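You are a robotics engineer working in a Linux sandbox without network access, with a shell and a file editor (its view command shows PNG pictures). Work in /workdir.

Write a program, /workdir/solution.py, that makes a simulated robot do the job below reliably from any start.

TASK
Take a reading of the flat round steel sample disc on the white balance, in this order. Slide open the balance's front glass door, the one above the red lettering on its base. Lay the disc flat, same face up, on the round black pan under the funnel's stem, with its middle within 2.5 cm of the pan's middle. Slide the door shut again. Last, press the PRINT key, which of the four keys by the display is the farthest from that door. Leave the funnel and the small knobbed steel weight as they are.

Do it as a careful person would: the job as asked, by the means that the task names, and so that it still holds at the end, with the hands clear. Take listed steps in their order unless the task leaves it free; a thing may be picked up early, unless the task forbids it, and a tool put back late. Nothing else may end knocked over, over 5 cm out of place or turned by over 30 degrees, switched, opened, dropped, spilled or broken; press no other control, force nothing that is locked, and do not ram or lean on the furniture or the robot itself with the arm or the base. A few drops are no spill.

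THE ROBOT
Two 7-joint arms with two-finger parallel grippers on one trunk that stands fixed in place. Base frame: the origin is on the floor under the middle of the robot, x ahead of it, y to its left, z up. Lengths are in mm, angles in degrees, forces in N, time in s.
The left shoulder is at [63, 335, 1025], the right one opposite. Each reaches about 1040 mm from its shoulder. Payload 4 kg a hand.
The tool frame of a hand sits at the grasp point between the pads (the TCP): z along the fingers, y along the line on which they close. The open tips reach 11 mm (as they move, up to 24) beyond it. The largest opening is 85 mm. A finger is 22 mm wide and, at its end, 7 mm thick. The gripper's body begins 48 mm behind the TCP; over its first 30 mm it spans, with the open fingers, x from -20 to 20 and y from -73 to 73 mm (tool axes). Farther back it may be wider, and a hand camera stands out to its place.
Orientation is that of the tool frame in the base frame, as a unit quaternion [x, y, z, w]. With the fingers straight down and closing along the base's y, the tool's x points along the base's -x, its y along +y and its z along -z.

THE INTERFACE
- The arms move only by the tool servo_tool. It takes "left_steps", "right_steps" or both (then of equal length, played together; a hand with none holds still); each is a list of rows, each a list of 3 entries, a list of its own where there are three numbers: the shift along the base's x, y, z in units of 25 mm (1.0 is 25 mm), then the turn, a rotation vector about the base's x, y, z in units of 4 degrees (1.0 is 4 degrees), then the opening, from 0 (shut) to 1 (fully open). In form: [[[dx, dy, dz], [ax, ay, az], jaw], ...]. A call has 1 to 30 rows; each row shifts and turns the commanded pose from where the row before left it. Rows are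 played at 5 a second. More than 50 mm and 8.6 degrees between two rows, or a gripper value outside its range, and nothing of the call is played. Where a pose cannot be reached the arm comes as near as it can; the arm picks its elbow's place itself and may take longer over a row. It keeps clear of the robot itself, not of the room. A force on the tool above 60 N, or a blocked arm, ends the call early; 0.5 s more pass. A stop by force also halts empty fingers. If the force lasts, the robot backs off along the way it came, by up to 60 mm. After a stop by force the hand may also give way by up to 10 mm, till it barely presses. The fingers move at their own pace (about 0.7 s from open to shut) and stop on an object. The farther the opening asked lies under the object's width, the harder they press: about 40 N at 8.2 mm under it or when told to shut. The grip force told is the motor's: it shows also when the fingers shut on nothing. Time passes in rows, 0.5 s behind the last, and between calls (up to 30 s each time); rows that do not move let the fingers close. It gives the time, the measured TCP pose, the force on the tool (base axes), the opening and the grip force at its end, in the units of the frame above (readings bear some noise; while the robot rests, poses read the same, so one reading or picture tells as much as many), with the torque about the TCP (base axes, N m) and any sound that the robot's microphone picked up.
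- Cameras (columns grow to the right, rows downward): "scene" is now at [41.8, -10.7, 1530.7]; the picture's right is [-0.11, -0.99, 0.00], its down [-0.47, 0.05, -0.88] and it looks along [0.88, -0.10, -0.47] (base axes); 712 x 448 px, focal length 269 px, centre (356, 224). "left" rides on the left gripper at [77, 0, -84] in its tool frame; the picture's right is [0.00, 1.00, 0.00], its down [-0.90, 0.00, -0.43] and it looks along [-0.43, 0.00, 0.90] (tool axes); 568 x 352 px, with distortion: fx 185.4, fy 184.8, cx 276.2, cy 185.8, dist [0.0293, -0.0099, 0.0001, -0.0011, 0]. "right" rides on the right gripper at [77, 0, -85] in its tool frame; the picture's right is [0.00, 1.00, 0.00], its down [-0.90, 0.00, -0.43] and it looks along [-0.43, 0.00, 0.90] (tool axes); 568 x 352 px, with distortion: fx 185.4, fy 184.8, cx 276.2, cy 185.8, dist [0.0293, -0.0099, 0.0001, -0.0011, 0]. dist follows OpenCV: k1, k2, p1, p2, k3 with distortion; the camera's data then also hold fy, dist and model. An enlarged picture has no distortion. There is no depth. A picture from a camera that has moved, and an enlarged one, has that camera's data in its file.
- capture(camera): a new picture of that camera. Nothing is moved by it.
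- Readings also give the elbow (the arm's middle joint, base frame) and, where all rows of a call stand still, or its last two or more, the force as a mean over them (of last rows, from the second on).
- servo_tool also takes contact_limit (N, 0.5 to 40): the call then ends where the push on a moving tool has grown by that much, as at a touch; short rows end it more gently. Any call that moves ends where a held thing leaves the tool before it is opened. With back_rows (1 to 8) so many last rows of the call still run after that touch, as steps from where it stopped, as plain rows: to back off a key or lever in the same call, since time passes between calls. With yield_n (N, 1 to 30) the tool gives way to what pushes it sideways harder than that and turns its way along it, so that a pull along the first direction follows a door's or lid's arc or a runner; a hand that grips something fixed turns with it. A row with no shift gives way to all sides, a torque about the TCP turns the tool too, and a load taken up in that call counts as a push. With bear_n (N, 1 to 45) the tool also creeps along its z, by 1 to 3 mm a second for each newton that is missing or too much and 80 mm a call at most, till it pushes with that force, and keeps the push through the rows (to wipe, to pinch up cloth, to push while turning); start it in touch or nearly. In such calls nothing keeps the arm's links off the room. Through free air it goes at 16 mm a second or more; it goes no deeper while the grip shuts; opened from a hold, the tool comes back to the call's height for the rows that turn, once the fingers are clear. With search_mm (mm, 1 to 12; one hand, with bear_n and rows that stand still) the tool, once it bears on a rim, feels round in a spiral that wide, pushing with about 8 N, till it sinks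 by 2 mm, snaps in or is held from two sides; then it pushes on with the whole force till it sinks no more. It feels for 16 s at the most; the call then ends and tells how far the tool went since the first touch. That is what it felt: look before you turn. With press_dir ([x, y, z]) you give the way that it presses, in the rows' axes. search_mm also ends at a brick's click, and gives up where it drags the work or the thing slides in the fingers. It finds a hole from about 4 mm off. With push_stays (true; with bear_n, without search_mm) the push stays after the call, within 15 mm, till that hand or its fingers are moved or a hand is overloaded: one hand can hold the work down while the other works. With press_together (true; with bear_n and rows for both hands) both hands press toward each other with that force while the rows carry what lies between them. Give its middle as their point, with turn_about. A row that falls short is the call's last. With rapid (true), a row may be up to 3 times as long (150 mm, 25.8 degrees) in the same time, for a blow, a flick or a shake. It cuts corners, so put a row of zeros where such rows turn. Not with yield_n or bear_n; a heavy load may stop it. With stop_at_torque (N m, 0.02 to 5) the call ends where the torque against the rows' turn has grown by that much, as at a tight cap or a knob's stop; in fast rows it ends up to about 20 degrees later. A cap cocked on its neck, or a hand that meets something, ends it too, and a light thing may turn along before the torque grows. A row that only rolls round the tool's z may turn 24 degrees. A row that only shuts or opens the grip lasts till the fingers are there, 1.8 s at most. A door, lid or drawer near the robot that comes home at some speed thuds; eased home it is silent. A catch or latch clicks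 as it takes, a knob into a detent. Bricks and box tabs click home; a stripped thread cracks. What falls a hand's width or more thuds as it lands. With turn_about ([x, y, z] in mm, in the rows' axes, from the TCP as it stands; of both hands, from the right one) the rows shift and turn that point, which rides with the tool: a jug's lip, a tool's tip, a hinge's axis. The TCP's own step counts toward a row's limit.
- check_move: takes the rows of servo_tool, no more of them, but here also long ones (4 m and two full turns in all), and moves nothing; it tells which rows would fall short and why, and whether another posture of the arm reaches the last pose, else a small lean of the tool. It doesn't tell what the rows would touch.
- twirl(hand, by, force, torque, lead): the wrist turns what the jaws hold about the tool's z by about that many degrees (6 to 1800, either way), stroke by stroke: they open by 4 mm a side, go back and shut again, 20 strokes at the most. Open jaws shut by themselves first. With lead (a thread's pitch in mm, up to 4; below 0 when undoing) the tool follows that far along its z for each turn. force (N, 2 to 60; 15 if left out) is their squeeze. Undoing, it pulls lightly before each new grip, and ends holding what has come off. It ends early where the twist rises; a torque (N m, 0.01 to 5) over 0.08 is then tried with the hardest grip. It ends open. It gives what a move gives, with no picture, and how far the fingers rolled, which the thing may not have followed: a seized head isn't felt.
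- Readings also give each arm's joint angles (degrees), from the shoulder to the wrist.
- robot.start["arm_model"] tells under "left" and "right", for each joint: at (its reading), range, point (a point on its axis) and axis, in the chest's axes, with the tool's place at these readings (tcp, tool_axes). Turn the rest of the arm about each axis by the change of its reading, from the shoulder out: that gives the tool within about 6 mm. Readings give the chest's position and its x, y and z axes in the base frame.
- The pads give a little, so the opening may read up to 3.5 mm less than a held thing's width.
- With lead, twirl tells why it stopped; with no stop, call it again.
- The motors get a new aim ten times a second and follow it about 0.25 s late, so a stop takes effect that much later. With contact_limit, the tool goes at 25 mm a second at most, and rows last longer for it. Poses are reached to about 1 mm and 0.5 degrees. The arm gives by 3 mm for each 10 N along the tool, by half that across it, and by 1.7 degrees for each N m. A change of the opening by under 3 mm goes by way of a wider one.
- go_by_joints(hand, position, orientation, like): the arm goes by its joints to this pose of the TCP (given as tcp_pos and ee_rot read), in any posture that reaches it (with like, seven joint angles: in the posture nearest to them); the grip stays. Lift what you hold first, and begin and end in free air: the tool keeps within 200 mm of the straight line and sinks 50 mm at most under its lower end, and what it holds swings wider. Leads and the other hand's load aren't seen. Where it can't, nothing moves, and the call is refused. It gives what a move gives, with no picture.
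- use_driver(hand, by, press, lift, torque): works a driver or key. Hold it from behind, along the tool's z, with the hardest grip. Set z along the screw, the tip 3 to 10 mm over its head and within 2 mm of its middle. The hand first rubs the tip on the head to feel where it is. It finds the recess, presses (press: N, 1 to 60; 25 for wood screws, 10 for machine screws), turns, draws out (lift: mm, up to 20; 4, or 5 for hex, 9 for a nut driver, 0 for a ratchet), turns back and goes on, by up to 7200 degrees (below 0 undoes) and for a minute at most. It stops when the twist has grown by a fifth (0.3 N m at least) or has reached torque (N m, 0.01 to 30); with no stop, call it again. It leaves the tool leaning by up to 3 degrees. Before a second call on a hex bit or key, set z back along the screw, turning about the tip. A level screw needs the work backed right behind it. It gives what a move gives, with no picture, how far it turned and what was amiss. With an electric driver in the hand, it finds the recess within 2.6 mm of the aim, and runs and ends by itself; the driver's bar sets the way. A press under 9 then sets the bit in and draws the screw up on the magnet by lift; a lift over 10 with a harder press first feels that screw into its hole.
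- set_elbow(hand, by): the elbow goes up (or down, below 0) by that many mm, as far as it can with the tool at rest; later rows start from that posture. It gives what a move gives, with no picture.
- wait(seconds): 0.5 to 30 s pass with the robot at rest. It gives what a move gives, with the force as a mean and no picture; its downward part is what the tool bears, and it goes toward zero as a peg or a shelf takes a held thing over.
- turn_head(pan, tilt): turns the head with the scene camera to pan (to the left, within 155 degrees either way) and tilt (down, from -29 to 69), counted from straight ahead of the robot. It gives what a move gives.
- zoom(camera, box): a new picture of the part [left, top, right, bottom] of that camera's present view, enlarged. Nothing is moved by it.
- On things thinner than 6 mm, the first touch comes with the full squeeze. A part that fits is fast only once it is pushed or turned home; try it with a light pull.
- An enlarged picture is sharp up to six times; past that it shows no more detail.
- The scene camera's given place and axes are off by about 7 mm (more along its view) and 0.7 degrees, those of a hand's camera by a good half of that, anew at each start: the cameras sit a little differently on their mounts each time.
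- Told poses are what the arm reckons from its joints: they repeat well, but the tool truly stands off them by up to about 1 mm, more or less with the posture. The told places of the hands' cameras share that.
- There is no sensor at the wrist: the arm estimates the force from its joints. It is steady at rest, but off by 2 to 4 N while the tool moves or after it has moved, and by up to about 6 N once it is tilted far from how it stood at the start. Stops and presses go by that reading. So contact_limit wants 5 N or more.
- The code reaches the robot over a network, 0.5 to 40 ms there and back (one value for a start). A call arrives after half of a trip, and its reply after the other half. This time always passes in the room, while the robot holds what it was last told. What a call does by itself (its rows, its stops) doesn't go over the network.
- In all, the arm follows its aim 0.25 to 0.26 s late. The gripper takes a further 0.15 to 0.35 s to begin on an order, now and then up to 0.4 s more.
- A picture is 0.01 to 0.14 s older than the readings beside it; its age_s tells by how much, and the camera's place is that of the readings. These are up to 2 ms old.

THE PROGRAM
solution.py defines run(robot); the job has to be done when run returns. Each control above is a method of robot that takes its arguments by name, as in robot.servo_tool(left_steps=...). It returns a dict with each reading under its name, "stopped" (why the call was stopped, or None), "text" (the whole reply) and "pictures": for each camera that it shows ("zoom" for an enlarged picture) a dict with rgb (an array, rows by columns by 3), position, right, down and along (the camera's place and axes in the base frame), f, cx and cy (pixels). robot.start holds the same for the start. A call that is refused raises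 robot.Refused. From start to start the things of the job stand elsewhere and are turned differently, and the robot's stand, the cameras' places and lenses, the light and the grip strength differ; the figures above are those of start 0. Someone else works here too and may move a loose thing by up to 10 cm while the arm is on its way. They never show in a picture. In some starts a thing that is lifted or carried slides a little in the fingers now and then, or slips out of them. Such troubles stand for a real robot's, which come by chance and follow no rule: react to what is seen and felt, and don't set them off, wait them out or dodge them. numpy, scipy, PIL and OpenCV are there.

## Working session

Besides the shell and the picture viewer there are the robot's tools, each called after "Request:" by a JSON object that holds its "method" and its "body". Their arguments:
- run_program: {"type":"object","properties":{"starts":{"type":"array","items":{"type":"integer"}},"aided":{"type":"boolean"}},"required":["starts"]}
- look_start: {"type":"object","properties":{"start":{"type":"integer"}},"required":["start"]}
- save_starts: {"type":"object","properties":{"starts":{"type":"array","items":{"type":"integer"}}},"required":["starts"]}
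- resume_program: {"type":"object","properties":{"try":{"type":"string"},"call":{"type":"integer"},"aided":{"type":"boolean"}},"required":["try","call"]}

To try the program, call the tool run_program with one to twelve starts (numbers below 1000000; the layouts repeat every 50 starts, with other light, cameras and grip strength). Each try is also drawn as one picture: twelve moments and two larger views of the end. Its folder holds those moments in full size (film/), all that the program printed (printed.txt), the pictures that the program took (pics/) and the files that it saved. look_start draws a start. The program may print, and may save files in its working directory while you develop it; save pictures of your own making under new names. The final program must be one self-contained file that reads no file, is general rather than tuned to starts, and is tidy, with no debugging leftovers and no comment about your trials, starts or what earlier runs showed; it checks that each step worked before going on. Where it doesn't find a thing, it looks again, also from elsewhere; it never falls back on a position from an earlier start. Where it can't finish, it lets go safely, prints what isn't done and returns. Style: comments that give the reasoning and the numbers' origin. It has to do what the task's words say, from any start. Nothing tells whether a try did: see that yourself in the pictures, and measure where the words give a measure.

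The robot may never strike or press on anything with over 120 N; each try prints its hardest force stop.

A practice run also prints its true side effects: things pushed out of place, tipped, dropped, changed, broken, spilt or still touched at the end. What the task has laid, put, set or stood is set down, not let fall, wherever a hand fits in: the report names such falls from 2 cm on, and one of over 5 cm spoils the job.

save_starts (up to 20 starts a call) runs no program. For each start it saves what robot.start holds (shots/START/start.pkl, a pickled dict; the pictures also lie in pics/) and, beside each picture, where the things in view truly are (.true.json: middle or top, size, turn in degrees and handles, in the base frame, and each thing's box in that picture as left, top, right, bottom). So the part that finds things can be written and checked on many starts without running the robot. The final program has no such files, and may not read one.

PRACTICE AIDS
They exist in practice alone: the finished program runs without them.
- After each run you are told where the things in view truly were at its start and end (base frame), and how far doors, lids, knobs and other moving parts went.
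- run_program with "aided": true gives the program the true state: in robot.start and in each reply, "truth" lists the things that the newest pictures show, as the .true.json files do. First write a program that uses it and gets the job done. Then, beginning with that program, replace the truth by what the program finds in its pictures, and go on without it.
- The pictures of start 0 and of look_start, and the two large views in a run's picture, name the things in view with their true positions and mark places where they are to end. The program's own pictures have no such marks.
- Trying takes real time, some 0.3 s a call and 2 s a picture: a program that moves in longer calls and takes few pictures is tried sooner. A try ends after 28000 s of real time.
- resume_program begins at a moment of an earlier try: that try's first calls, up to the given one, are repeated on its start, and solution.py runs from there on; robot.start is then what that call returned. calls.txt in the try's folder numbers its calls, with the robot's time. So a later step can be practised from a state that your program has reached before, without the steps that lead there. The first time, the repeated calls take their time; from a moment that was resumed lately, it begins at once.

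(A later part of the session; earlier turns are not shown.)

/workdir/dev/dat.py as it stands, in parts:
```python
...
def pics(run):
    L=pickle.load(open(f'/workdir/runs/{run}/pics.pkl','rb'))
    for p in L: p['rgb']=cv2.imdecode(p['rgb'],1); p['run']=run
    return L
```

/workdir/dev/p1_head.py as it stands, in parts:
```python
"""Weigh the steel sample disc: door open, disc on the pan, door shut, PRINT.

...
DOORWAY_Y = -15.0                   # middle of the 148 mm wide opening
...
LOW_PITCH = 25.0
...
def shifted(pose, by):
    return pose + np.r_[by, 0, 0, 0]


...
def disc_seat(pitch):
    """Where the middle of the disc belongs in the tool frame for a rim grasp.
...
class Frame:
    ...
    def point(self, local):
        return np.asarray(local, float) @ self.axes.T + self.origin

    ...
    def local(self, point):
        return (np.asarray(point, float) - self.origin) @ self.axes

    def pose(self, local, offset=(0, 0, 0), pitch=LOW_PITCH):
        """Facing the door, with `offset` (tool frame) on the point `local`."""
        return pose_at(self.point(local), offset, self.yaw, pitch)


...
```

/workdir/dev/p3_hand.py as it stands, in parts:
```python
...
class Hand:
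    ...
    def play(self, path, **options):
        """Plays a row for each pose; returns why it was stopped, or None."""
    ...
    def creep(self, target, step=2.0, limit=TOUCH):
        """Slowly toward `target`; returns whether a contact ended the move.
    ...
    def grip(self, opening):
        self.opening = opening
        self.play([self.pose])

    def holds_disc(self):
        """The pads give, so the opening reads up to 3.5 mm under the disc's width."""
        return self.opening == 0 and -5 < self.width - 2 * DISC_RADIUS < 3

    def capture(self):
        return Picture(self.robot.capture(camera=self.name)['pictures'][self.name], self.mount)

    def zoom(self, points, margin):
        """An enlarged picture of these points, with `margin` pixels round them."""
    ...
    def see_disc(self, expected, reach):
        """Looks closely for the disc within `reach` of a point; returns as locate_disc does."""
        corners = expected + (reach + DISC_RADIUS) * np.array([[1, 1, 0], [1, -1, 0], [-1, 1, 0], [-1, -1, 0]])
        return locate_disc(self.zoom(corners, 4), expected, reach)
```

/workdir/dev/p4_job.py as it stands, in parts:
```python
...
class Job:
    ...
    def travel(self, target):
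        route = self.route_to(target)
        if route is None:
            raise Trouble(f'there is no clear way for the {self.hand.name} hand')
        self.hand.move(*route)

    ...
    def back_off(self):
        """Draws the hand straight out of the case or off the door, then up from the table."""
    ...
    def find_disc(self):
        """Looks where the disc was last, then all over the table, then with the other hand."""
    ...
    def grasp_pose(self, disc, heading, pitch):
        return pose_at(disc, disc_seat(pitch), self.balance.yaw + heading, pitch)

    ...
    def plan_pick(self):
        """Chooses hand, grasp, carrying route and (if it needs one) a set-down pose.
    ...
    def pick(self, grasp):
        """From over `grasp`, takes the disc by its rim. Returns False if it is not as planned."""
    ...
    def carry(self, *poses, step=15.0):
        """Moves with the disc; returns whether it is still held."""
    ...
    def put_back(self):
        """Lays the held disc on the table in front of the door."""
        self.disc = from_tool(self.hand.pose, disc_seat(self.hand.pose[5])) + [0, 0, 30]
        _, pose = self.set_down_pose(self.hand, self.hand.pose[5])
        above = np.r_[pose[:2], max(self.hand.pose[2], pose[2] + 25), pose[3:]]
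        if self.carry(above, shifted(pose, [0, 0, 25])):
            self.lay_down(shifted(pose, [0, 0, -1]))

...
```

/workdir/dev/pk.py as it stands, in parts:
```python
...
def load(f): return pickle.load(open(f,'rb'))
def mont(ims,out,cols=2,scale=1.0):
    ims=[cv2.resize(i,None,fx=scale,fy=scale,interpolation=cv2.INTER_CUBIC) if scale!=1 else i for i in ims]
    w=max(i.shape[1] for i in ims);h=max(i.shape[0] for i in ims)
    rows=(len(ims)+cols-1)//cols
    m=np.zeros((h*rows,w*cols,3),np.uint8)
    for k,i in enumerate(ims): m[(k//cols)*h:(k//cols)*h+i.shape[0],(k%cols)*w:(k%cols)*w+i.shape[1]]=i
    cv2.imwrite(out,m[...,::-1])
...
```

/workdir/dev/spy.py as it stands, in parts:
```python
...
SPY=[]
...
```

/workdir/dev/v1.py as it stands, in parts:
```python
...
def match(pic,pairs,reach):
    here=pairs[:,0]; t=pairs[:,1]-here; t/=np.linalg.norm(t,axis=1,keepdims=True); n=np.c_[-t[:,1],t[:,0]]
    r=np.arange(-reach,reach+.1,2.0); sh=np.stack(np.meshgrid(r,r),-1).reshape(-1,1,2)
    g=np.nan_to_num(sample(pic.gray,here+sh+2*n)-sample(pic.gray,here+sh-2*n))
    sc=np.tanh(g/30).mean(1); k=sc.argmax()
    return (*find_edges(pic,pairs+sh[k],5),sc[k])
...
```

```bash
cd /workdir; echo 29; grep -n "" runs/012_start29/log.txt | sed -n 36,85p | cut -c1-200; echo 17;  grep -B14 -A4 "left the tool" runs/012_start17/log.txt | cut -c1-200; echo 35;  grep -B12 -A4 "left the tool" runs/012_start35/log.txt | cut -c1-200
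```

```text
29
36:    look_over (True, [([-180.1, -340.0], 23), ([-169.7, 206.0], 20)])
37:    find_disc [-155.8, 55.0, 4.0]
38:37 50.6 load_disc/plan_pick/move r 7 [-165.5, 55.8, 101.3] F [-1.1, -3.2, -1.1] w 85.1 J [75, 36, 3, 96, 80, 59, -127]  
39:    plan_pick ('right', [0.0, 0.0, 25.0], 'lift', 15, False)
40:38 51.8 load_disc/pick/grip r 1 [-165.6, 56.1, 100.1] F [-0.7, -3.5, 0.9] w 68.3 J [75, 37, 3, 96, 80, 59, -127]  
41:39 52.5 load_disc/pick/creep r 1 [-165.7, 56.1, 100.2] F [0.0, -3.3, 0.9] w 68.3 J [75, 37, 3, 96, 80, 59, -127]  
42:40 zoom pick/see_disc/zoom ([480.0, 133.0, 914.0], 0)
43:    locate_disc ([479.1, 132.9, 914.9], 'off', [-2.0, -0.5, 0.0], 'label', 0.76)
44:41 55.9 load_disc/pick/creep r 14 [-167.1, 56.3, 31.4] F [0.1, -3.8, -0.2] w 68.3 J [76, 44, 4, 99, 85, 57, -138]  
45:42 zoom pick/see_disc/zoom ([480.0, 133.0, 914.0], 0)
46:    locate_disc ([479.1, 133.4, 914.9], 'off', [0.0, 0.5, 0.0], 'label', 0.78)
47:43 56.7 load_disc/pick/move r 1 [-167.2, 56.3, 27.8] F [0.7, -2.9, 2.2] w 68.3 J [76, 44, 4, 99, 85, 57, -139]  
48:44 59.3 load_disc/pick/touch r 13 [-167.0, 56.8, 15.9] F [0.3, -4.9, 3.6] w 68.3 J [77, 46, 4, 99, 85, 58, -141]  stopped in row 10 (right hand): the force on the tool changed by as much as was ask
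49:45 60.0 load_disc/pick/move r 1 [-167.3, 57.0, 20.5] F [0.2, -3.8, -0.4] w 68.3 J [77, 45, 4, 99, 85, 58, -140]  
50:46 zoom pick/see_disc/zoom ([480.0, 133.0, 914.0], 0)
51:    locate_disc ([480.1, 133.4, 913.7], 'off', [1.0, 0.0, 0.0], 'label', 0.81)
52:47 62.1 load_disc/pick/grip r 1 [-167.3, 57.0, 20.7] F [1.5, -3.7, -0.7] w 49.3 J [77, 45, 4, 99, 85, 58, -140]  
53:    pick (True, [637.0, 78.5, 909.7])
54:48 63.0 load_disc/carry/move r 2 [-165.6, 54.4, 35.8] F [-0.6, -2.9, -1.1] w 49.3 J [76, 43, 4, 99, 85, 58, -138]  
55:49 63.8 load_disc/carry/move r 1 [-175.7, 54.8, 35.9] F [-0.4, -5.8, -1.8] w 49.3 J [77, 43, 3, 99, 84, 58, -139]  
56:50 65.3 load_disc/carry/move r 5 [-175.0, -16.1, 36.7] F [-0.5, -3.6, 0.0] w 49.3 J [76, 38, 5, 113, 91, 56, -149]  
57:51 67.3 put_on_pan/carry/move r 7 [-160.4, -15.4, 128.3] F [0.4, -5.1, -0.1] w 49.3 J [73, 27, 4, 108, 84, 57, -130]  
58:52 zoom put_on_pan/see_disc/zoom ([487.0, 63.0, 1021.0], 0)
59:    locate_disc ([487.0, 63.4, 1020.7], 'off', [0.0, 0.0, 0.0], 'label', 0.71)
60:53 69.3 put_on_pan/carry/move r 8 [-77.0, -16.2, 126.4] F [0.5, -4.9, 1.3] w 3.9 J [65, 31, 6, 101, 87, 49, -126]  stopped in row 8 (right hand): the held thing left the tool; the commanded pose is
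61:54 71.0 load_disc/back_off/move r 6 [-112.4, -15.2, 132.8] F [1.5, -2.7, 1.2] w 0.0 J [68, 29, 5, 104, 86, 52, -127]  
62:55 72.2 load_disc/back_off/move r 3 [-150.8, -15.3, 142.3] F [0.8, -4.8, 1.3] w 0.0 J [71, 26, 3, 106, 83, 56, -127]  
63:57 73.0 look_at_pan/travel/move r 1 [-150.7, -14.6, 150.0] F [0.8, -3.3, 1.5] w 0.0 J [71, 26, 3, 105, 82, 57, -125]  
64:58 zoom find_disc/look_at_pan/zoom ([537.0, 65.0, 986.0], 0)
65:    fit_views ([-0.3, 2.7, 1.5, -0.2, 0.0, -0.2], [638.9, 78.8, 909.7, 0.0], 0.89)
66:    locate_disc (None, 'off', False, 'label', 0.0)
67:60 75.5 find_disc/look_over/move r 7 [-168.7, -16.0, 273.7] F [0.3, -2.5, -0.2] w 0.0 J [45, 30, -10, 42, 17, 98, -49]  
68:61 77.2 find_disc/look_over/grip r 1 [-167.8, -15.8, 273.0] F [0.3, -3.5, 0.6] w 85.1 J [45, 30, -10, 42, 17, 98, -50]  
69:62 capture find_disc/look_over/capture ([537.0, 65.0, 986.0], 0)
70:    look_over (False, [([-178.1, -330.0], 23)])
71:64 81.0 find_disc/look_over/move r 5 [-267.5, -99.8, 290.1] F [0.7, -1.3, 0.1] w 85.1 J [36, 18, -13, 55, 4, 105, -48]  
72:65 81.7 find_disc/look_over/grip r 1 [-267.1, -99.6, 290.2] F [0.4, 1.0, -1.8] w 85.1 J [37, 19, -13, 55, 4, 105, -48]  
73:66 capture find_disc/look_over/capture ([537.0, 65.0, 986.0], 0)
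74:67 zoom look_over/see_disc/zoom ([537.0, 65.0, 986.0], 0)
75:    locate_disc (None, 'off', False, 'label', 0.0)
76:    look_over (False, [([-180.1, -342.0], 20), ([-167.7, 202.0], 22)])
77:69 86.7 find_disc/look_over/move r 11 [-248.1, -400.1, 290.2] F [0.5, 0.9, -0.9] w 85.1 J [3, 2, 3, 75, 0, 101, 0]  
78:70 87.4 find_disc/look_over/grip r 1 [-248.0, -400.1, 290.0] F [-1.5, -1.0, -2.3] w 85.1 J [4, 2, 3, 75, 0, 101, 0]  
79:71 capture find_disc/look_over/capture ([537.0, 65.0, 986.0], 0)
80:    look_over (False, [([-167.7, 202.0], 22), ([-178.1, -332.0], 14)])
81:73 92.8 find_disc/look_over/move r 14 [-307.5, -12.9, 272.7] F [-0.6, -1.8, 0.1] w 85.1 J [50, 20, -23, 60, 22, 96, -68]  
82:74 93.6 find_disc/look_over/grip r 1 [-307.6, -13.5, 272.7] F [0.5, -0.9, -1.0] w 85.1 J [49, 19, -23, 60, 21, 96, -68]  
83:75 capture find_disc/look_over/capture ([537.0, 65.0, 986.0], 0)
84:76 zoom look_over/see_disc/zoom ([537.0, 65.0, 986.0], 0)
85:    locate_disc (None, 'off', False, 'label', 0.0)
17
    locate_disc ([486.5, -293.1, 914.8], 'off', [-0.5, -0.5, 0.0], 'label', 0.79)
42 62.9 load_disc/pick/creep r 14 [-151.5, -413.6, 30.3] F [-1.1, -1.2, 1.7] w 68.0 J [31, 45, -15, 100, 60, 91, -154]  
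43 zoom pick/see_disc/zoom ([487.0, -294.0, 914.0], 0)
    locate_disc ([486.0, -293.1, 914.8], 'off', [-0.5, 0.0, 0.0], 'label', 0.87)
44 63.7 load_disc/pick/move r 1 [-152.0, -413.2, 26.4] F [1.0, -0.9, 1.4] w 68.0 J [32, 45, -15, 100, 60, 91, -154]  
45 64.4 load_disc/pick/move r 1 [-153.8, -412.4, 28.1] F [1.8, -1.4, 1.7] w 68.0 J [32, 45, -15, 100, 60, 92, -154]  
46 66.7 load_disc/pick/touch r 13 [-153.8, -412.5, 16.3] F [1.5, -0.6, 3.7] w 68.4 J [32, 47, -15, 100, 60, 91, -155]  stopped in row 9 (right hand): the force on the tool changed by as much as was as
47 67.4 load_disc/pick/move r 1 [-153.8, -412.3, 20.3] F [0.4, -1.4, 2.8] w 68.0 J [32, 46, -15, 100, 60, 91, -154]  
48 zoom pick/see_disc/zoom ([487.0, -294.0, 914.0], 0)
    locate_disc ([486.0, -293.1, 914.0], 'off', [0.0, 0.0, 0.0], 'label', 0.84)
49 69.2 load_disc/pick/grip r 1 [-153.8, -412.3, 20.4] F [0.6, -1.4, 2.6] w 49.2 J [32, 46, -15, 100, 60, 91, -154]  
    pick (True, [637.0, 129.4, 910.0])
50 70.2 load_disc/carry/move r 2 [-152.7, -412.3, 35.5] F [0.2, -1.2, 0.7] w 49.2 J [32, 44, -15, 99, 59, 92, -153]  
51 71.1 load_disc/carry/move r 2 [-175.2, -412.3, 36.1] F [1.0, 0.1, 3.7] w 41.6 J [33, 43, -15, 103, 58, 91, -155]  
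52 72.2 load_disc/back_off/move r 5 [-176.0, -412.6, 54.9] F [-1.9, -1.7, 1.3] w 0.0 J [33, 41, -15, 102, 57, 93, -153]  stopped in row 3 (right hand): the held thing left the tool; the commanded pose
53 73.5 recover/back_off/move r 4 [-176.0, -412.2, 99.3] F [-1.3, -1.6, 2.2] w 0.0 J [33, 36, -15, 101, 56, 96, -147]  
55 77.8 find_disc/look_over/move r 18 [-199.1, -421.1, 289.7] F [0.9, 0.0, -0.3] w 0.0 J [0, 10, -7, 66, 1, 103, -6]  
56 79.5 find_disc/look_over/grip r 1 [-199.1, -421.1, 289.6] F [1.2, 0.2, -0.5] w 85.2 J [0, 10, -7, 66, 1, 103, -6]  
57 capture find_disc/look_over/capture ([472.0, -293.0, 914.0], 0)
35
38 zoom pick/see_disc/zoom ([471.0, 27.0, 914.0], 0)
    locate_disc ([470.0, 27.4, 914.2], 'off', [0.0, -0.5, 0.0], 'label', 0.74)
39 54.6 load_disc/pick/move r 1 [-176.8, -50.1, 26.7] F [1.6, 1.8, 3.0] w 68.5 J [61, 44, -18, 105, 84, 79, -147]  
40 56.7 load_disc/pick/touch r 13 [-176.8, -49.7, 16.6] F [0.3, 1.4, 5.9] w 68.5 J [61, 45, -18, 105, 84, 79, -148]  stopped in row 8 (right hand): the force on the tool changed by as much as was aske
41 57.4 load_disc/pick/move r 1 [-176.8, -49.9, 19.9] F [1.4, 0.1, 3.5] w 68.5 J [61, 45, -18, 105, 84, 79, -148]  
42 zoom pick/see_disc/zoom ([471.0, 27.0, 914.0], 0)
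    locate_disc ([470.0, 27.9, 913.7], 'off', [0.0, 0.5, 0.0], 'label', 0.81)
43 59.3 load_disc/pick/grip r 1 [-176.6, -50.6, 20.2] F [1.4, 0.1, 3.9] w 49.3 J [61, 45, -18, 105, 84, 79, -148]  
    pick (True, [636.8, 80.1, 909.7])
44 60.2 load_disc/carry/move r 2 [-175.3, -50.2, 35.0] F [2.0, 0.7, 0.7] w 49.3 J [60, 43, -18, 104, 83, 79, -145]  
45 61.0 load_disc/carry/move r 1 [-175.4, -50.3, 34.8] F [2.2, 0.6, 0.9] w 49.3 J [60, 43, -18, 104, 83, 79, -145]  
46 62.1 load_disc/carry/move r 3 [-175.9, -14.8, 35.9] F [1.4, 1.7, 3.3] w 37.8 J [59, 40, -19, 112, 96, 71, -147]  
47 62.8 load_disc/back_off/move r 5 [-175.4, -14.8, 36.0] F [1.8, 0.3, 4.2] w 0.0 J [59, 40, -19, 112, 96, 71, -147]  stopped in row 1 (right hand): the held thing left the tool; the commanded pose is
48 64.3 recover/back_off/move r 5 [-176.2, -15.1, 99.7] F [1.5, -0.1, 2.7] w 0.0 J [58, 33, -20, 109, 91, 70, -136]  
50 66.4 find_disc/look_over/move r 7 [-267.4, -15.4, 272.4] F [1.1, 0.7, 2.1] w 0.0 J [39, 24, -38, 57, 29, 97, -68]  
51 68.1 find_disc/look_over/grip r 1 [-267.3, -15.4, 272.5] F [0.4, 0.6, 2.2] w 85.1 J [39, 24, -38, 57, 29, 97, -68]  
52 capture find_disc/look_over/capture ([471.0, 64.0, 914.0], 0)
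```

```bash
cd /workdir; cat dev/dat.py dev/pk.py; cat > dev/slips.py <<'E'
import re,sys,glob
for d in sorted(sum([glob.glob('runs/'+a+'*') for a in sys.argv[1:]],[])):
    try: L=open(d+'/log.txt').read().splitlines()
    except: continue
    held=None; out=[]
    for i,l in enumerate(L):
        m=re.match(r'(\d+) ([\d.]+) (\S+) ([lr]) (\d+) (\[.*?\]) F .*? w ([\d.]+)',l)
        if not m: continue
        t=float(m[2]); w=float(m[7])
        if 'pick/grip' in m[3] and 45<w<53: held=t; continue
        if held and 'lay_down/grip' in m[3]: out.append('ok %.0fs'%(t-held)); held=None
        elif held and w<45:
            nxt=[re.search(r'\(\[.*\)',x) for x in L[i:] if ' capture ' in x or ' zoom ' in x]
            nxt=[x[0] for x in nxt if x][:1]
            out.append('SLIP +%.1fs at %s -> %s'%(t-held,m[6],nxt)); held=None
    print(d[5:],'; '.join(out))
E
python dev/slips.py 011 012; grep -n -B3 -A3 "label', 0.[0-2]" runs/012_start26/log.txt | cut -c1-200
```

```text
import pickle,cv2,glob,sys,numpy as np
sys.path.insert(0,'/workdir/dev')
def pics(run):
    L=pickle.load(open(f'/workdir/runs/{run}/pics.pkl','rb'))
    for p in L: p['rgb']=cv2.imdecode(p['rgb'],1); p['run']=run
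    return L
import sys,pickle,numpy as np,cv2
def load(f): return pickle.load(open(f,'rb'))
def mont(ims,out,cols=2,scale=1.0):
    ims=[cv2.resize(i,None,fx=scale,fy=scale,interpolation=cv2.INTER_CUBIC) if scale!=1 else i for i in ims]
    w=max(i.shape[1] for i in ims);h=max(i.shape[0] for i in ims)
    rows=(len(ims)+cols-1)//cols
    m=np.zeros((h*rows,w*cols,3),np.uint8)
    for k,i in enumerate(ims): m[(k//cols)*h:(k//cols)*h+i.shape[0],(k%cols)*w:(k%cols)*w+i.shape[1]]=i
    cv2.imwrite(out,m[...,::-1])
def proj(pic,P):
    v=np.asarray(P,float)-pic['position']
    z=v@pic['along']; x=v@pic['right']/z; y=v@pic['down']/z
    if 'dist' in pic:
        k1,k2,p1,p2,k3=pic['dist']; r2=x*x+y*y; g=1+k1*r2+k2*r2*r2+k3*r2**3
        x,y=x*g+2*p1*x*y+p2*(r2+2*x*x),y*g+p1*(r2+2*y*y)+2*p2*x*y
    return np.stack([pic['cx']+pic['f']*x,pic['cy']+pic.get('fy',pic['f'])*y],-1)
def ortho(pic,O,U,V,ur,vr,res=4,grid=10,gamma=1.0):
    us=np.arange(ur[0],ur[1],1/res); vs=np.arange(vr[0],vr[1],1/res)
    P=np.array(O,float)+us[None,:,None]*np.array(U,float)+vs[:,None,None]*np.array(V,float)
    uv=proj(pic,P).astype(np.float32)
    im=cv2.remap(pic['rgb'],uv[...,0]-0.5,uv[...,1]-0.5,cv2.INTER_CUBIC)
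    im=(255*(im/255.)**gamma).astype(np.uint8)
    if grid:
        for u in np.arange(np.ceil(ur[0]/grid)*grid,ur[1],grid):
            for v in np.arange(np.ceil(vr[0]/grid)*grid,vr[1],grid):
                cv2.circle(im,(int((u-ur[0])*res),int((v-vr[0])*res)),1,(255,255,0) if u and v else (255,0,0),-1)
            if u%(2*grid)==0: cv2.putText(im,str(int(u)),(int((u-ur[0])*res)-8,10),0,0.35,(0,255,255))
        for v in np.arange(np.ceil(vr[0]/(2*grid))*2*grid,vr[1],2*grid): cv2.putText(im,str(int(v)),(0,int((v-vr[0])*res)+4),0,0.35,(0,255,255))
    return im
if __name__=='__main__':
    d=sys.argv[1]
    mont([load(f'{d}/{n}.pkl')['rgb'] for n in sys.argv[4:]],'pics/v.png',int(sys.argv[2]),float(sys.argv[3]))
011_start16 SLIP +2.2s at [-195.1, -503.7, 87.8] -> ['([442.0, -421.0, 914.0], 0)']; SLIP +6.4s at [-215.8, -264.6, 86.2] -> ['([434.0, -170.0, 914.0], 0)']; ok 13s
011_start43 ok 13s; ok 10s
012_start1 ok 10s; ok 10s
012_start17 SLIP +1.9s at [-175.2, -412.3, 36.1] -> ['([472.0, -293.0, 914.0], 0)']; ok 14s
012_start23 ok 12s; ok 10s
012_start24 SLIP +4.1s at [-223.5, -143.9, 35.0] -> ['([651.0, -77.0, 914.0], 0)']; SLIP +3.0s at [-224.1, -146.4, 36.2] -> ['([664.0, -30.0, 914.0], 0)']; ok 12s
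012_start26 ok 17s; ok 10s
012_start29 SLIP +7.2s at [-77.0, -16.2, 126.4] -> ['([537.0, 65.0, 986.0], 0)']
012_start35 SLIP +2.8s at [-175.9, -14.8, 35.9] -> ['([471.0, 64.0, 914.0], 0)']; ok 10s
012_start36 ok 14s
012_start38 ok 12s
012_start44 ok 9s; ok 10s
012_start57 ok 15s
012_start75 ok 13s
63-58 89.0 find_disc/look_over/grip r 1 [-382.6, -66.0, 237.1] F [-0.3, -0.1, 0.0] w 85.3 J [56, 24, 5, 64, 21, 72, -54]  
64-59 capture find_disc/look_over/capture ([674.0, 65.0, 914.0], 0)
65-60 zoom look_over/see_disc/zoom ([674.0, 65.0, 914.0], 0)
66:    locate_disc ([674.5, 65.4, 914.4], 'off', [9.5, 2.5, 0.0], 'label', 0.29)
67-    look_over (True, [([-129.1, 139.8], 28), ([-259.9, -177.8], 18), ([-180.9, 199.9], 24), ([-157.0, 167.9], 24)])
68-    find_disc [-212.1, -65.5, 4.0]
69-62 91.9 find_disc/look_over/move r 1 [-380.1, -66.6, 237.3] F [-0.8, -0.4, 0.3] w 85.3 J [56, 24, 5, 64, 21, 72, -53]  
```

```bash
cd /workdir; python - <<'E'
import sys; sys.path.insert(0,'dev')
from dat import *; from pk import *
L=pics('012_start29')
S=[p for p in L if p['call'] in (52,58,62,66)]
print([(p['call'],p['rgb'].shape) for p in S])
mont([p['rgb'] for p in S],'pics/v.png',2,1.0)
L=pics('012_start26')
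S=[p for p in L if p['call'] in (59,60)]
mont([p['rgb'] for p in S],'pics/v2.png',2,1.0)
E
sed -n 36,80p runs/012_start26/log.txt | cut -c1-170
```

```text
[(52, (351, 568, 3)), (58, (351, 568, 3)), (62, (352, 568, 3)), (66, (352, 568, 3))]
    locate_disc ([725.5, -120.6, 915.4], 'off', [10.5, 0.5, 0.0], 'label', 0.5)
    look_over (True, [([-255.9, -181.8], 15), ([-176.9, 185.9], 29), ([-155.0, 157.9], 28), ([-129.1, 139.8], 28)])
    find_disc [-161.6, -251.6, 4.0]
38 55.2 load_disc/plan_pick/move r 8 [-164.8, -250.8, 103.8] F [-1.9, 1.0, -0.5] w 85.3 J [22, 38, 2, 62, 8, 55, -23]  
    plan_pick ('right', [0.2, 0.0, 65.0], 'lift', 65, ([-217.7, -66.6, 24.8], [30.2, 0.0, 65.0]))
39 56.4 load_disc/pick/grip r 1 [-164.7, -250.8, 103.9] F [-1.7, 1.1, -0.5] w 68.5 J [22, 38, 2, 62, 8, 55, -23]  
40 57.1 load_disc/pick/creep r 1 [-164.7, -250.8, 104.0] F [-1.5, 1.0, -0.4] w 68.5 J [22, 38, 2, 62, 8, 55, -23]  
41 zoom pick/see_disc/zoom ([725.0, -121.0, 914.0], 0)
    locate_disc ([724.5, -120.1, 915.4], 'off', [-1.0, 0.5, 0.0], 'label', 0.51)
42 60.5 load_disc/pick/creep r 14 [-165.7, -250.6, 34.9] F [-1.0, -0.5, 1.8] w 68.0 J [23, 41, 3, 70, 9, 44, -25]  
43 zoom pick/see_disc/zoom ([725.0, -121.0, 914.0], 0)
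    locate_disc ([724.0, -120.1, 915.4], 'off', [-0.5, 0.0, 0.0], 'label', 0.79)
44 61.3 load_disc/pick/move r 1 [-166.8, -250.4, 31.8] F [-0.9, -0.5, 2.6] w 68.0 J [23, 41, 3, 71, 9, 44, -26]  
45 64.0 load_disc/pick/touch r 14 [-166.4, -250.2, 19.0] F [-1.0, -0.4, 2.7] w 68.5 J [23, 41, 3, 72, 9, 42, -26]  stopped in row 11 (right hand): the force on the tool c
46 64.7 load_disc/pick/move r 1 [-166.7, -250.4, 24.9] F [-1.2, 0.3, 0.4] w 68.0 J [23, 41, 3, 71, 9, 43, -26]  
47 zoom pick/see_disc/zoom ([725.0, -121.0, 914.0], 0)
    locate_disc ([723.5, -121.1, 914.4], 'off', [-0.5, -1.0, 0.0], 'label', 0.82)
48 66.6 load_disc/pick/grip r 1 [-166.2, -250.2, 25.0] F [-0.3, -0.2, 0.0] w 48.9 J [23, 41, 3, 71, 9, 43, -26]  
    pick (True, [886.5, 131.4, 910.4])
49 68.1 load_disc/carry/move r 5 [-165.2, -252.1, 90.1] F [-0.2, 0.4, -1.5] w 48.9 J [22, 39, 2, 63, 8, 54, -23]  
50 69.5 load_disc/carry/move r 4 [-218.1, -251.2, 91.1] F [-0.9, -0.4, -0.3] w 48.9 J [25, 32, 3, 76, 9, 49, -27]  
51 72.6 load_disc/carry/move r 13 [-217.6, -66.7, 89.5] F [0.3, -0.5, -1.4] w 48.9 J [29, 43, -8, 56, 8, 56, -7]  
52 79.1 load_disc/lay_down/creep r 30 [-216.7, -67.1, 45.4] F [0.4, 0.2, -1.1] w 48.9 J [29, 45, -8, 61, 9, 49, -7]  
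53 82.5 load_disc/lay_down/creep r 14 [-216.5, -67.0, 25.7] F [-0.5, 0.0, 0.2] w 48.9 J [29, 45, -7, 63, 9, 46, -8]  
54 83.8 load_disc/lay_down/grip r 1 [-216.7, -67.3, 24.8] F [-0.2, 0.1, -0.4] w 57.5 J [29, 45, -7, 63, 9, 46, -8]  
55 85.5 load_disc/back_off/move r 6 [-217.5, -67.0, 99.3] F [-1.0, -0.6, -0.1] w 57.5 J [29, 43, -8, 55, 8, 57, -7]  
57 87.7 find_disc/look_over/move r 8 [-382.4, -66.2, 236.8] F [-0.5, 0.2, -0.6] w 57.5 J [56, 24, 6, 64, 21, 72, -54]  
58 89.0 find_disc/look_over/grip r 1 [-382.6, -66.0, 237.1] F [-0.3, -0.1, 0.0] w 85.3 J [56, 24, 5, 64, 21, 72, -54]  
59 capture find_disc/look_over/capture ([674.0, 65.0, 914.0], 0)
60 zoom look_over/see_disc/zoom ([674.0, 65.0, 914.0], 0)
    locate_disc ([674.5, 65.4, 914.4], 'off', [9.5, 2.5, 0.0], 'label', 0.29)
    look_over (True, [([-129.1, 139.8], 28), ([-259.9, -177.8], 18), ([-180.9, 199.9], 24), ([-157.0, 167.9], 24)])
    find_disc [-212.1, -65.5, 4.0]
62 91.9 find_disc/look_over/move r 1 [-380.1, -66.6, 237.3] F [-0.8, -0.4, 0.3] w 85.3 J [56, 24, 5, 64, 21, 72, -53]  
63 92.6 find_disc/look_over/grip r 1 [-380.2, -66.6, 237.3] F [-0.9, -0.3, 0.1] w 85.3 J [56, 24, 5, 64, 21, 72, -53]  
64 capture find_disc/look_over/capture ([674.0, 65.0, 914.0], 0)
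65 zoom look_over/see_disc/zoom ([674.0, 65.0, 914.0], 0)
    locate_disc ([675.0, 65.4, 914.4], 'off', [0.0, -1.5, 0.0], 'label', 0.42)
    look_over (True, [([-129.1, 139.8], 28), ([-259.9, -181.8], 18), ([-180.9, 199.9], 24)])
    find_disc [-211.6, -65.5, 4.0]
68 97.5 load_disc/plan_pick/move r 8 [-221.5, -66.2, 99.3] F [-0.8, 0.1, -0.4] w 85.3 J [78, 47, 48, 91, 65, 16, -113]  
    plan_pick ('right', [0.2, 0.0, 25.0], 'lift', 15, False)
69 98.6 load_disc/pick/grip r 1 [-221.2, -65.3, 99.7] F [-0.9, 0.2, -0.3] w 68.5 J [77, 47, 47, 91, 65, 16, -113]  
70 99.3 load_disc/pick/creep r 1 [-221.2, -65.4, 99.8] F [-0.9, 0.4, -0.5] w 68.5 J [77, 47, 47, 91, 65, 16, -113]  
71 zoom pick/see_disc/zoom ([674.0, 65.0, 914.0], 0)
```

View /workdir/pics/v.png

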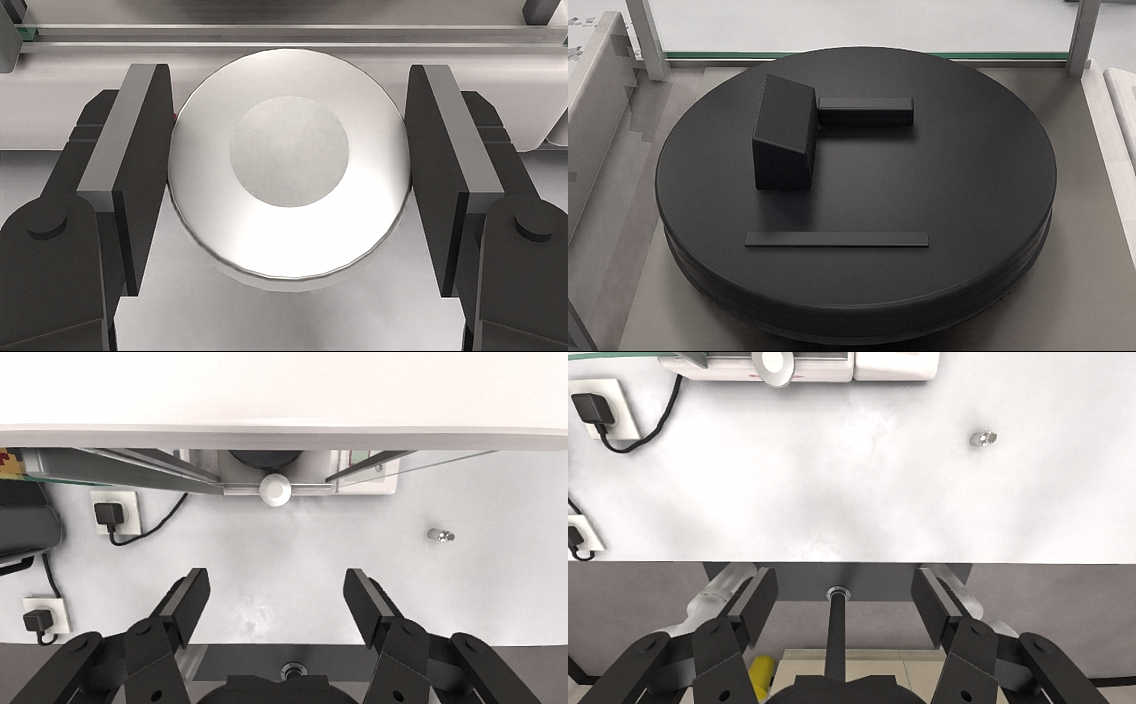

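View /workdir/pics/v2.png

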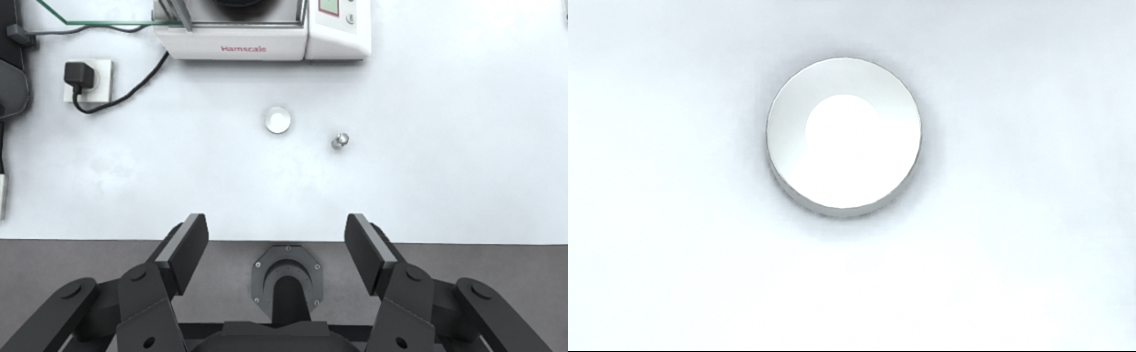

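```bash
cd /workdir
python - <<'E'
import pickle
L=pickle.load(open('/workdir/runs/012_start29/pics.pkl','rb'))
print(L[-1]['truth'].keys()); print([p for p in L if p['call']==58][0]['truth']['steel sample disc'])
for p in L:
    for k,v in p['truth'].items():
        if 'funnel' in k: print(v); raise SystemExit
E
cat > dev/drop.py <<'E'

# ---- DEV harness: lets go in the doorway and takes the disc again by the true state
import random
def true_disc(job):
    job.hand.capture(); d=SPY[0].pics[-1]['truth'].get('steel sample disc')
    return d and (np.array(d['centre']),d['tilt'])
def drop_trials(self):
    hand,balance=self.hand,self.balance
    seat=disc_seat(LOW_PITCH)
    rnd=random.Random(int(abs(hand.first_pose[0]*1000)))
    xs=list(np.arange(-101,-70,5.0)+rnd.uniform(-2,3)); rnd.shuffle(xs); xs.append(rnd.uniform(-128,-106))
    for x in xs:
        if not self.carry(balance.pose([min(balance.local(self.disc)[0],-90),DOORWAY_Y,125],seat),balance.pose([x,DOORWAY_Y,111],seat)): print('slip'); return
        hand.grip(62); hand.play([hand.pose]*3)
        self.back_off(); self.travel(balance.pose([-150,DOORWAY_Y,150])); hand.grip(68)
        d=true_disc(self)
        if not d: print(round(x),'unseen'); return
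        loc=balance.local(d[0]); print('x',round(x),'->',loc.round().tolist(),d[1])
        hand.zoom(balance.point([[-135,-70,76],[-135,40,76],[-50,-70,100],[-50,40,100]]),4)
        if loc[2]<60 or loc[2]>98 or x==xs[-1]: return
        self.disc=d[0]; grasp=self.grasp_pose(d[0]-[0,0,np.clip(loc[2]-76,-0.5,3)],0,LOW_PITCH)
        hand.creep(shifted(grasp,[0,0,20]),step=5,limit=12); hand.see_disc(self.disc,10)
        hit=hand.creep(grasp); hand.see_disc(self.disc,10)
        hand.grip(0)
        if not hand.holds_disc(): print('no hold',hit,hand.width); return
        if d[1]>10:
            if not self.carry(shifted(hand.pose,[0,0,25])): print('slip'); return
            hand.see_disc(self.disc,10)
            self.put_back(); self.back_off(); self.find_disc()
            grasp,route,goal=self.plan_pick()
            if not (self.pick(grasp) and self.carry(*route, balance.pose([-150,DOORWAY_Y,111],seat))): print('slip'); return
def put(self):
    if self.carry(self.balance.pose([-150,DOORWAY_Y,111],disc_seat(LOW_PITCH))):
        drop_trials(self); raise KeyError('end')
Job.put_on_pan=put
E
cat dev/build.sh
```

```text
dict_keys(['balance front door', 'steel sample disc', 'middle of the weighing pan', 'balance print key', 'weighing pan', 'analytical balance', 'balance power key', 'balance data plug', 'balance tare key', 'balance far door', 'balance calibrate key', 'analytical balance cord', 'analytical balance plug', 'steel check weight', 'grey data lead', 'acrylic cabinet door'])
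{'name': 'steel sample disc', 'centre': [537.0, 65.0, 986.0], 'size': [50.0, 50.0, 8.0], 'yaw': -158.0, 'tilt': 0, 'foot_top_z': [982.0, 990.0]}
#!/bin/sh
cd /workdir; cat dev/p1_head.py dev/p2_vision.py dev/p3_hand.py dev/p4_job.py $1 > solution.py; python -c "import solution" ; rm -rf __pycache__
```

```bash
cd /workdir; sed -i 's/\$1/"$@"/' dev/build.sh; dev/build.sh dev/spy.py dev/drop.py; grep -c drop_trials solution.py
```

```text
2
```

Request:
{"method": "run_program", "body": {"starts": [0,38,36,75], "aided": true}}

```text
start 0: the program ran to its end; ended at 276 s after 253 calls; force stops 0; side effects: sample disc tipped; sample disc was dropped, not set down; sample disc doesn't lie flat; steel sample disc was let fall 9 cm into its place; picture: runs/013_start0/film.png
truly, at the start (base frame, mm): balance front door middle [742.0, 70.0, 1099.0], slid to 0.0 (shut 0.0, open 160.0); steel sample disc middle [638.0, -88.0, 914.0], turned 7.0 degrees; middle of the weighing pan top [825.0, 66.0, 1006.0], turned -90.0 degrees; steel check weight middle [580.0, -305.0, 930.0], turned -90.0 degrees
truly, at the end (base frame, mm): balance front door middle [742.0, 230.0, 1099.0], slid to 160.0 (shut 0.0, open 160.0); steel sample disc middle [720.0, 55.0, 934.0], turned 43.0 degrees; middle of the weighing pan top [825.0, 66.0, 1006.0], turned -90.0 degrees; weighing pan middle [837.0, 79.0, 998.0], slid to 0.0 (shut 0.0, open 3.0); analytical balance middle [837.0, 42.0, 1072.0], turned -90.0 degrees; balance power key middle [777.0, -105.0, 959.0], slid to -0.0 (shut 0.0, open 2.0); balance data plug middle [792.0, 224.0, 941.0], turned -90.0 degrees; balance tare key middle [817.0, -105.0, 959.0], slid to -0.0 (shut 0.0, open 2.0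); balance far door middle [934.0, 66.0, 1089.0], slid to 0.0 (shut 0.0, open 160.0); balance calibrate key middle [857.0, -105.0, 959.0], slid to -0.0 (shut 0.0, open 2.0); analytical balance cord middle [678.0, 302.0, 919.0]; control pendant plug middle [475.0, 550.0, 922.0], turned -90.0 degrees; analytical balance plug middle [695.0, 370.0, 922.0], turned -90.0 degrees; sample number dial middle [595.0, 597.0, 1050.0], turned to 0.0 degrees (shut 0.0, open 180.0); grey data lead middle [796.0, 356.0, 920.0]; control pendant cord middle [497.0, 532.0, 919.0]
truly, parts that move: balance front door slides from 0 (shut) to 160 (open) mm: 0 at the start, 0 to 160 on the way, 160 at the end; sample number dial turns from 0 (shut) to 180 (open) degrees: 0 at the start, 0 to 0 on the way, 0 at the end; red stop button slides from 0 (shut) to 5 (open) mm: 0 at the start, 0 to 0 on the way, 0 at the end; balance print key slides from 0 (shut) to 2 (open) mm: -0 at the start, -0 to -0 on the way, -0 at the end; balance power key slides from 0 (shut) to 2 (open) mm: -0 at the start, -0 to -0 on the way, -0 at the end; balance tare key slides from 0 (shut) to 2 (open) mm: -0 at the start, -0 to -0 on the way, -0 at the end; balance calibrate key slides from 0 (shut) to 2 (open) mm: -0 at the start, -0 to -0 on the way, -0 at the end; weighing pan slides from 0 (shut) to 3 (open) mm: 0 at the start, 0 to 0.1 on the way, 0 at the end
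Could not lay the disc on the pan: the disc lies with its label down.
72.2 STOP load_disc/carry/move [-174.5, -16.1, 34.3] stopped in row 11 (right hand): the held thing left the tool; the comm
93.2 STOP load_disc/carry/move [-189.4, -65.5, 34.5] stopped in row 1 (right hand): the held thing left the tool; the comma
93.9 STOP load_disc/back_off/move [-189.1, -65.5, 35.3] stopped in row 1 (right hand): the held thing left the tool; the comma
Could not lay the disc on the pan: the right hand was stopped: stopped in row 1 (right hand): the held thing left the tool; the commanded pose is now the measured one.
x -99 -> [-97.0, -13.0, 76.0] 0
x -79 -> [-86.0, -15.0, 88.0] 33
155.8 STOP put_back/carry/move [-175.2, -15.1, 124.5] stopped in row 6 (right hand): the held thing left the tool; the comma
x -94 -> [-98.0, -15.0, 76.0] 0
x -69 -> [-84.0, -18.0, 89.0] 34
x -84 -> [-103.0, -16.0, 76.0] 0
x -89 -> [-118.0, -23.0, 24.0] 111
EXC KeyError('end')

start 38: the program ran to its end; ended at 270 s after 242 calls; force stops 0; side effects: sample disc tipped; sample disc was dropped, not set down; steel sample disc was let fall 11 cm into its place; picture: runs/013_start38/film.png
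truly, at the start (base frame, mm): balance front door middle [642.0, 70.0, 1099.0], slid to 0.0 (shut 0.0, open 160.0); steel sample disc middle [383.0, 174.0, 914.0], turned -4.0 degrees; middle of the weighing pan top [725.0, 66.0, 1006.0], turned -90.0 degrees; steel check weight middle [480.0, -86.0, 930.0], turned -90.0 degrees; red stop button middle [537.0, 505.0, 1117.0], slid to 0.0 (shut 0.0, open 5.0); analytical balance cord middle [578.0, 302.0, 919.0]; balance power key middle [677.0, -105.0, 959.0], slid to -0.0 (shut 0.0, open 2.0); analytical balance plug middle [595.0, 370.0, 922.0], turned -90.0 degrees; balance tare key middle [717.0, -105.0, 959.0], slid to -0.0 (shut 0.0, open 2.0); balance data plug middle [692.0, 224.0, 941.0], turned -90.0 degrees
truly, at the end (base frame, mm): balance front door middle [642.0, 230.0, 1099.0], slid to 160.0 (shut 0.0, open 160.0); steel sample disc middle [602.0, 56.0, 914.0], turned -125.0 degrees; middle of the weighing pan top [725.0, 66.0, 1006.0], turned -90.0 degrees; balance print key middle [797.0, -105.0, 959.0], slid to -0.0 (shut 0.0, open 2.0); weighing pan middle [737.0, 79.0, 998.0], slid to 0.0 (shut 0.0, open 3.0); analytical balance middle [737.0, 42.0, 1072.0], turned -90.0 degrees; balance power key middle [677.0, -105.0, 959.0], slid to -0.0 (shut 0.0, open 2.0); balance data plug middle [692.0, 224.0, 941.0], turned -90.0 degrees; steel check weight middle [480.0, -86.0, 930.0], turned -90.0 degrees; balance tare key middle [717.0, -105.0, 959.0], slid to -0.0 (shut 0.0, open 2.0); balance far door middle [834.0, 67.0, 1089.0], slid to 0.0 (shut 0.0, open 160.0); sample number dial middle [495.0, 597.0, 1050.0], turned to 0.0 degrees (shut 0.0, open 180.0); balance calibrate key middle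 [757.0, -105.0, 959.0], slid to -0.0 (shut 0.0, open 2.0); red stop button middle [537.0, 505.0, 1117.0], slid to 0.0 (shut 0.0, open 5.0); analytical balance cord middle [578.0, 302.0, 919.0]; control pendant plug middle [375.0, 550.0, 922.0], turned -90.0 degrees
truly, parts that move: balance front door slides from 0 (shut) to 160 (open) mm: 0 at the start, 0 to 160 on the way, 160 at the end; red stop button slides from 0 (shut) to 5 (open) mm: 0 at the start, 0 to 0 on the way, 0 at the end; balance power key slides from 0 (shut) to 2 (open) mm: -0 at the start, -0 to -0 on the way, -0 at the end; balance tare key slides from 0 (shut) to 2 (open) mm: -0 at the start, -0 to -0 on the way, -0 at the end; sample number dial turns from 0 (shut) to 180 (open) degrees: 0 at the start, 0 to 0 on the way, 0 at the end; balance print key slides from 0 (shut) to 2 (open) mm: -0 at the start, -0 to -0 on the way, -0 at the end; balance calibrate key slides from 0 (shut) to 2 (open) mm: -0 at the start, -0 to -0 on the way, -0 at the end; weighing pan slides from 0 (shut) to 3 (open) mm: 0 at the start, 0 to 0.1 on the way, 0 at the end
x -85 -> [-104.0, -20.0, 75.0] 0
x -80 -> [-97.0, -19.0, 75.0] 0
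x -100 -> [-98.0, -17.0, 75.0] 0
x -75 -> [-82.0, -17.0, 88.0] 36
x -95 -> [-96.0, -17.0, 75.0] 0
x -70 -> [-83.0, -18.0, 88.0] 34
x -90 -> [-100.0, -15.0, 75.0] 0
x -123 -> [-135.0, -23.0, 3.0] 180
EXC KeyError('end')

start 36: the program ran to its end; ended at 99 s after 79 calls; force stops 0; side effects: sample disc tipped; sample disc was dropped, not set down; steel sample disc was let fall 9 cm into its place; picture: runs/013_start36/film.png
truly, at the start (base frame, mm): balance front door middle [792.0, 120.0, 1099.0], slid to 0.0 (shut 0.0, open 160.0); steel sample disc middle [578.0, -184.0, 914.0], turned 134.0 degrees; middle of the weighing pan top [875.0, 116.0, 1006.0], turned -90.0 degrees
truly, at the end (base frame, mm): balance front door middle [792.0, 280.0, 1099.0], slid to 160.0 (shut 0.0, open 160.0); steel sample disc middle [702.0, 111.0, 914.0], turned -24.0 degrees; middle of the weighing pan top [875.0, 116.0, 1006.0], turned -90.0 degrees; balance print key middle [947.0, -55.0, 959.0], slid to -0.0 (shut 0.0, open 2.0); weighing pan middle [887.0, 129.0, 998.0], slid to 0.0 (shut 0.0, open 3.0); analytical balance middle [887.0, 92.0, 1072.0], turned -90.0 degrees; balance power key middle [827.0, -55.0, 959.0], slid to -0.0 (shut 0.0, open 2.0); balance data plug middle [842.0, 274.0, 941.0], turned -90.0 degrees; balance tare key middle [867.0, -55.0, 959.0], slid to -0.0 (shut 0.0, open 2.0); balance far door middle [984.0, 116.0, 1089.0], slid to 0.0 (shut 0.0, open 160.0); balance calibrate key middle [907.0, -55.0, 959.0], slid to -0.0 (shut 0.0, open 2.0); analytical balance cord middle [728.0, 352.0, 919.0]; analytical balance plug middle [745.0, 420.0, 922.0], turned -90.0 degrees; grey data lead middle [846.0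, 406.0, 920.0]; control pendant plug middle [525.0, 600.0, 922.0], turned -90.0 degrees; control pendant cord middle [547.0, 582.0, 919.0]
truly, parts that move: balance front door slides from 0 (shut) to 160 (open) mm: 0 at the start, 0 to 160 on the way, 160 at the end; sample number dial turns from 0 (shut) to 180 (open) degrees: 0 at the start, 0 to 0 on the way, 0 at the end; red stop button slides from 0 (shut) to 5 (open) mm: 0 at the start, 0 to 0 on the way, 0 at the end; balance print key slides from 0 (shut) to 2 (open) mm: -0 at the start, -0 to -0 on the way, -0 at the end; balance power key slides from 0 (shut) to 2 (open) mm: -0 at the start, -0 to -0 on the way, -0 at the end; balance tare key slides from 0 (shut) to 2 (open) mm: -0 at the start, -0 to -0 on the way, -0 at the end; balance calibrate key slides from 0 (shut) to 2 (open) mm: -0 at the start, -0 to -0 on the way, -0 at the end; weighing pan slides from 0 (shut) to 3 (open) mm: 0 at the start, 0 to 0 on the way, 0 at the end
x -97 -> [-99.0, -15.0, 76.0] 0
x -92 -> [-185.0, -19.0, 4.0] 180
EXC KeyError('end')

start 75: the program ran to its end; ended at 183 s after 156 calls; force stops 0; side effects: sample disc tipped; sample disc was dropped, not set down; steel sample disc was let fall 7 cm into its place; picture: runs/013_start75/film.png
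truly, at the start (base frame, mm): balance front door middle [792.0, 120.0, 1099.0], slid to 0.0 (shut 0.0, open 160.0); steel sample disc middle [681.0, -113.0, 914.0], turned -46.0 degrees; middle of the weighing pan top [875.0, 116.0, 1006.0], turned -90.0 degrees; balance print key middle [947.0, -55.0, 959.0], slid to -0.0 (shut 0.0, open 2.0); steel check weight middle [630.0, -319.0, 930.0], turned -90.0 degrees
truly, at the end (base frame, mm): balance front door middle [792.0, 280.0, 1099.0], slid to 160.0 (shut 0.0, open 160.0); steel sample disc middle [710.0, 122.0, 914.0], turned -169.0 degrees; middle of the weighing pan top [875.0, 116.0, 1006.0], turned -90.0 degrees; balance print key middle [947.0, -55.0, 959.0], slid to -0.0 (shut 0.0, open 2.0); weighing pan middle [887.0, 129.0, 998.0], slid to 0.0 (shut 0.0, open 3.0); analytical balance middle [887.0, 92.0, 1072.0], turned -90.0 degrees; balance power key middle [827.0, -55.0, 959.0], slid to -0.0 (shut 0.0, open 2.0); balance data plug middle [842.0, 274.0, 941.0], turned -90.0 degrees; balance tare key middle [867.0, -55.0, 959.0], slid to -0.0 (shut 0.0, open 2.0); balance far door middle [984.0, 116.0, 1089.0], slid to 0.0 (shut 0.0, open 160.0); balance calibrate key middle [907.0, -55.0, 959.0], slid to -0.0 (shut 0.0, open 2.0); analytical balance cord middle [728.0, 352.0, 919.0]; analytical balance plug middle [745.0, 420.0, 922.0], turned -90.0 degrees; grey data lead middle [846.0, 406.0, 920.0]; control pendant plug middle [525.0, 600.0, 922.0], turned -90.0 degrees; control pendant cord middle [547.0, 582.0, 919.0]
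truly, parts that move: balance front door slides from 0 (shut) to 160 (open) mm: 0 at the start, 0 to 160 on the way, 160 at the end; balance print key slides from 0 (shut) to 2 (open) mm: -0 at the start, -0 to -0 on the way, -0 at the end; sample number dial turns from 0 (shut) to 180 (open) degrees: 0 at the start, 0 to 0 on the way, 0 at the end; balance power key slides from 0 (shut) to 2 (open) mm: -0 at the start, -0 to -0 on the way, -0 at the end; balance tare key slides from 0 (shut) to 2 (open) mm: -0 at the start, -0 to -0 on the way, -0 at the end; balance calibrate key slides from 0 (shut) to 2 (open) mm: -0 at the start, -0 to -0 on the way, -0 at the end; weighing pan slides from 0 (shut) to 3 (open) mm: 0 at the start, 0 to 0.1 on the way, 0 at the end; balance far door slides from 0 (shut) to 160 (open) mm: 0 at the start, 0 to 0 on the way, 0 at the end
x -93 -> [-96.0, -16.0, 76.0] 0
x -83 -> [-96.0, -16.0, 76.0] 0
x -73 -> [-83.0, -16.0, 89.0] 34
x -98 -> [-97.0, -14.0, 76.0] 0
x -88 -> [-177.0, -7.0, 4.0] 180
EXC KeyError('end')
```

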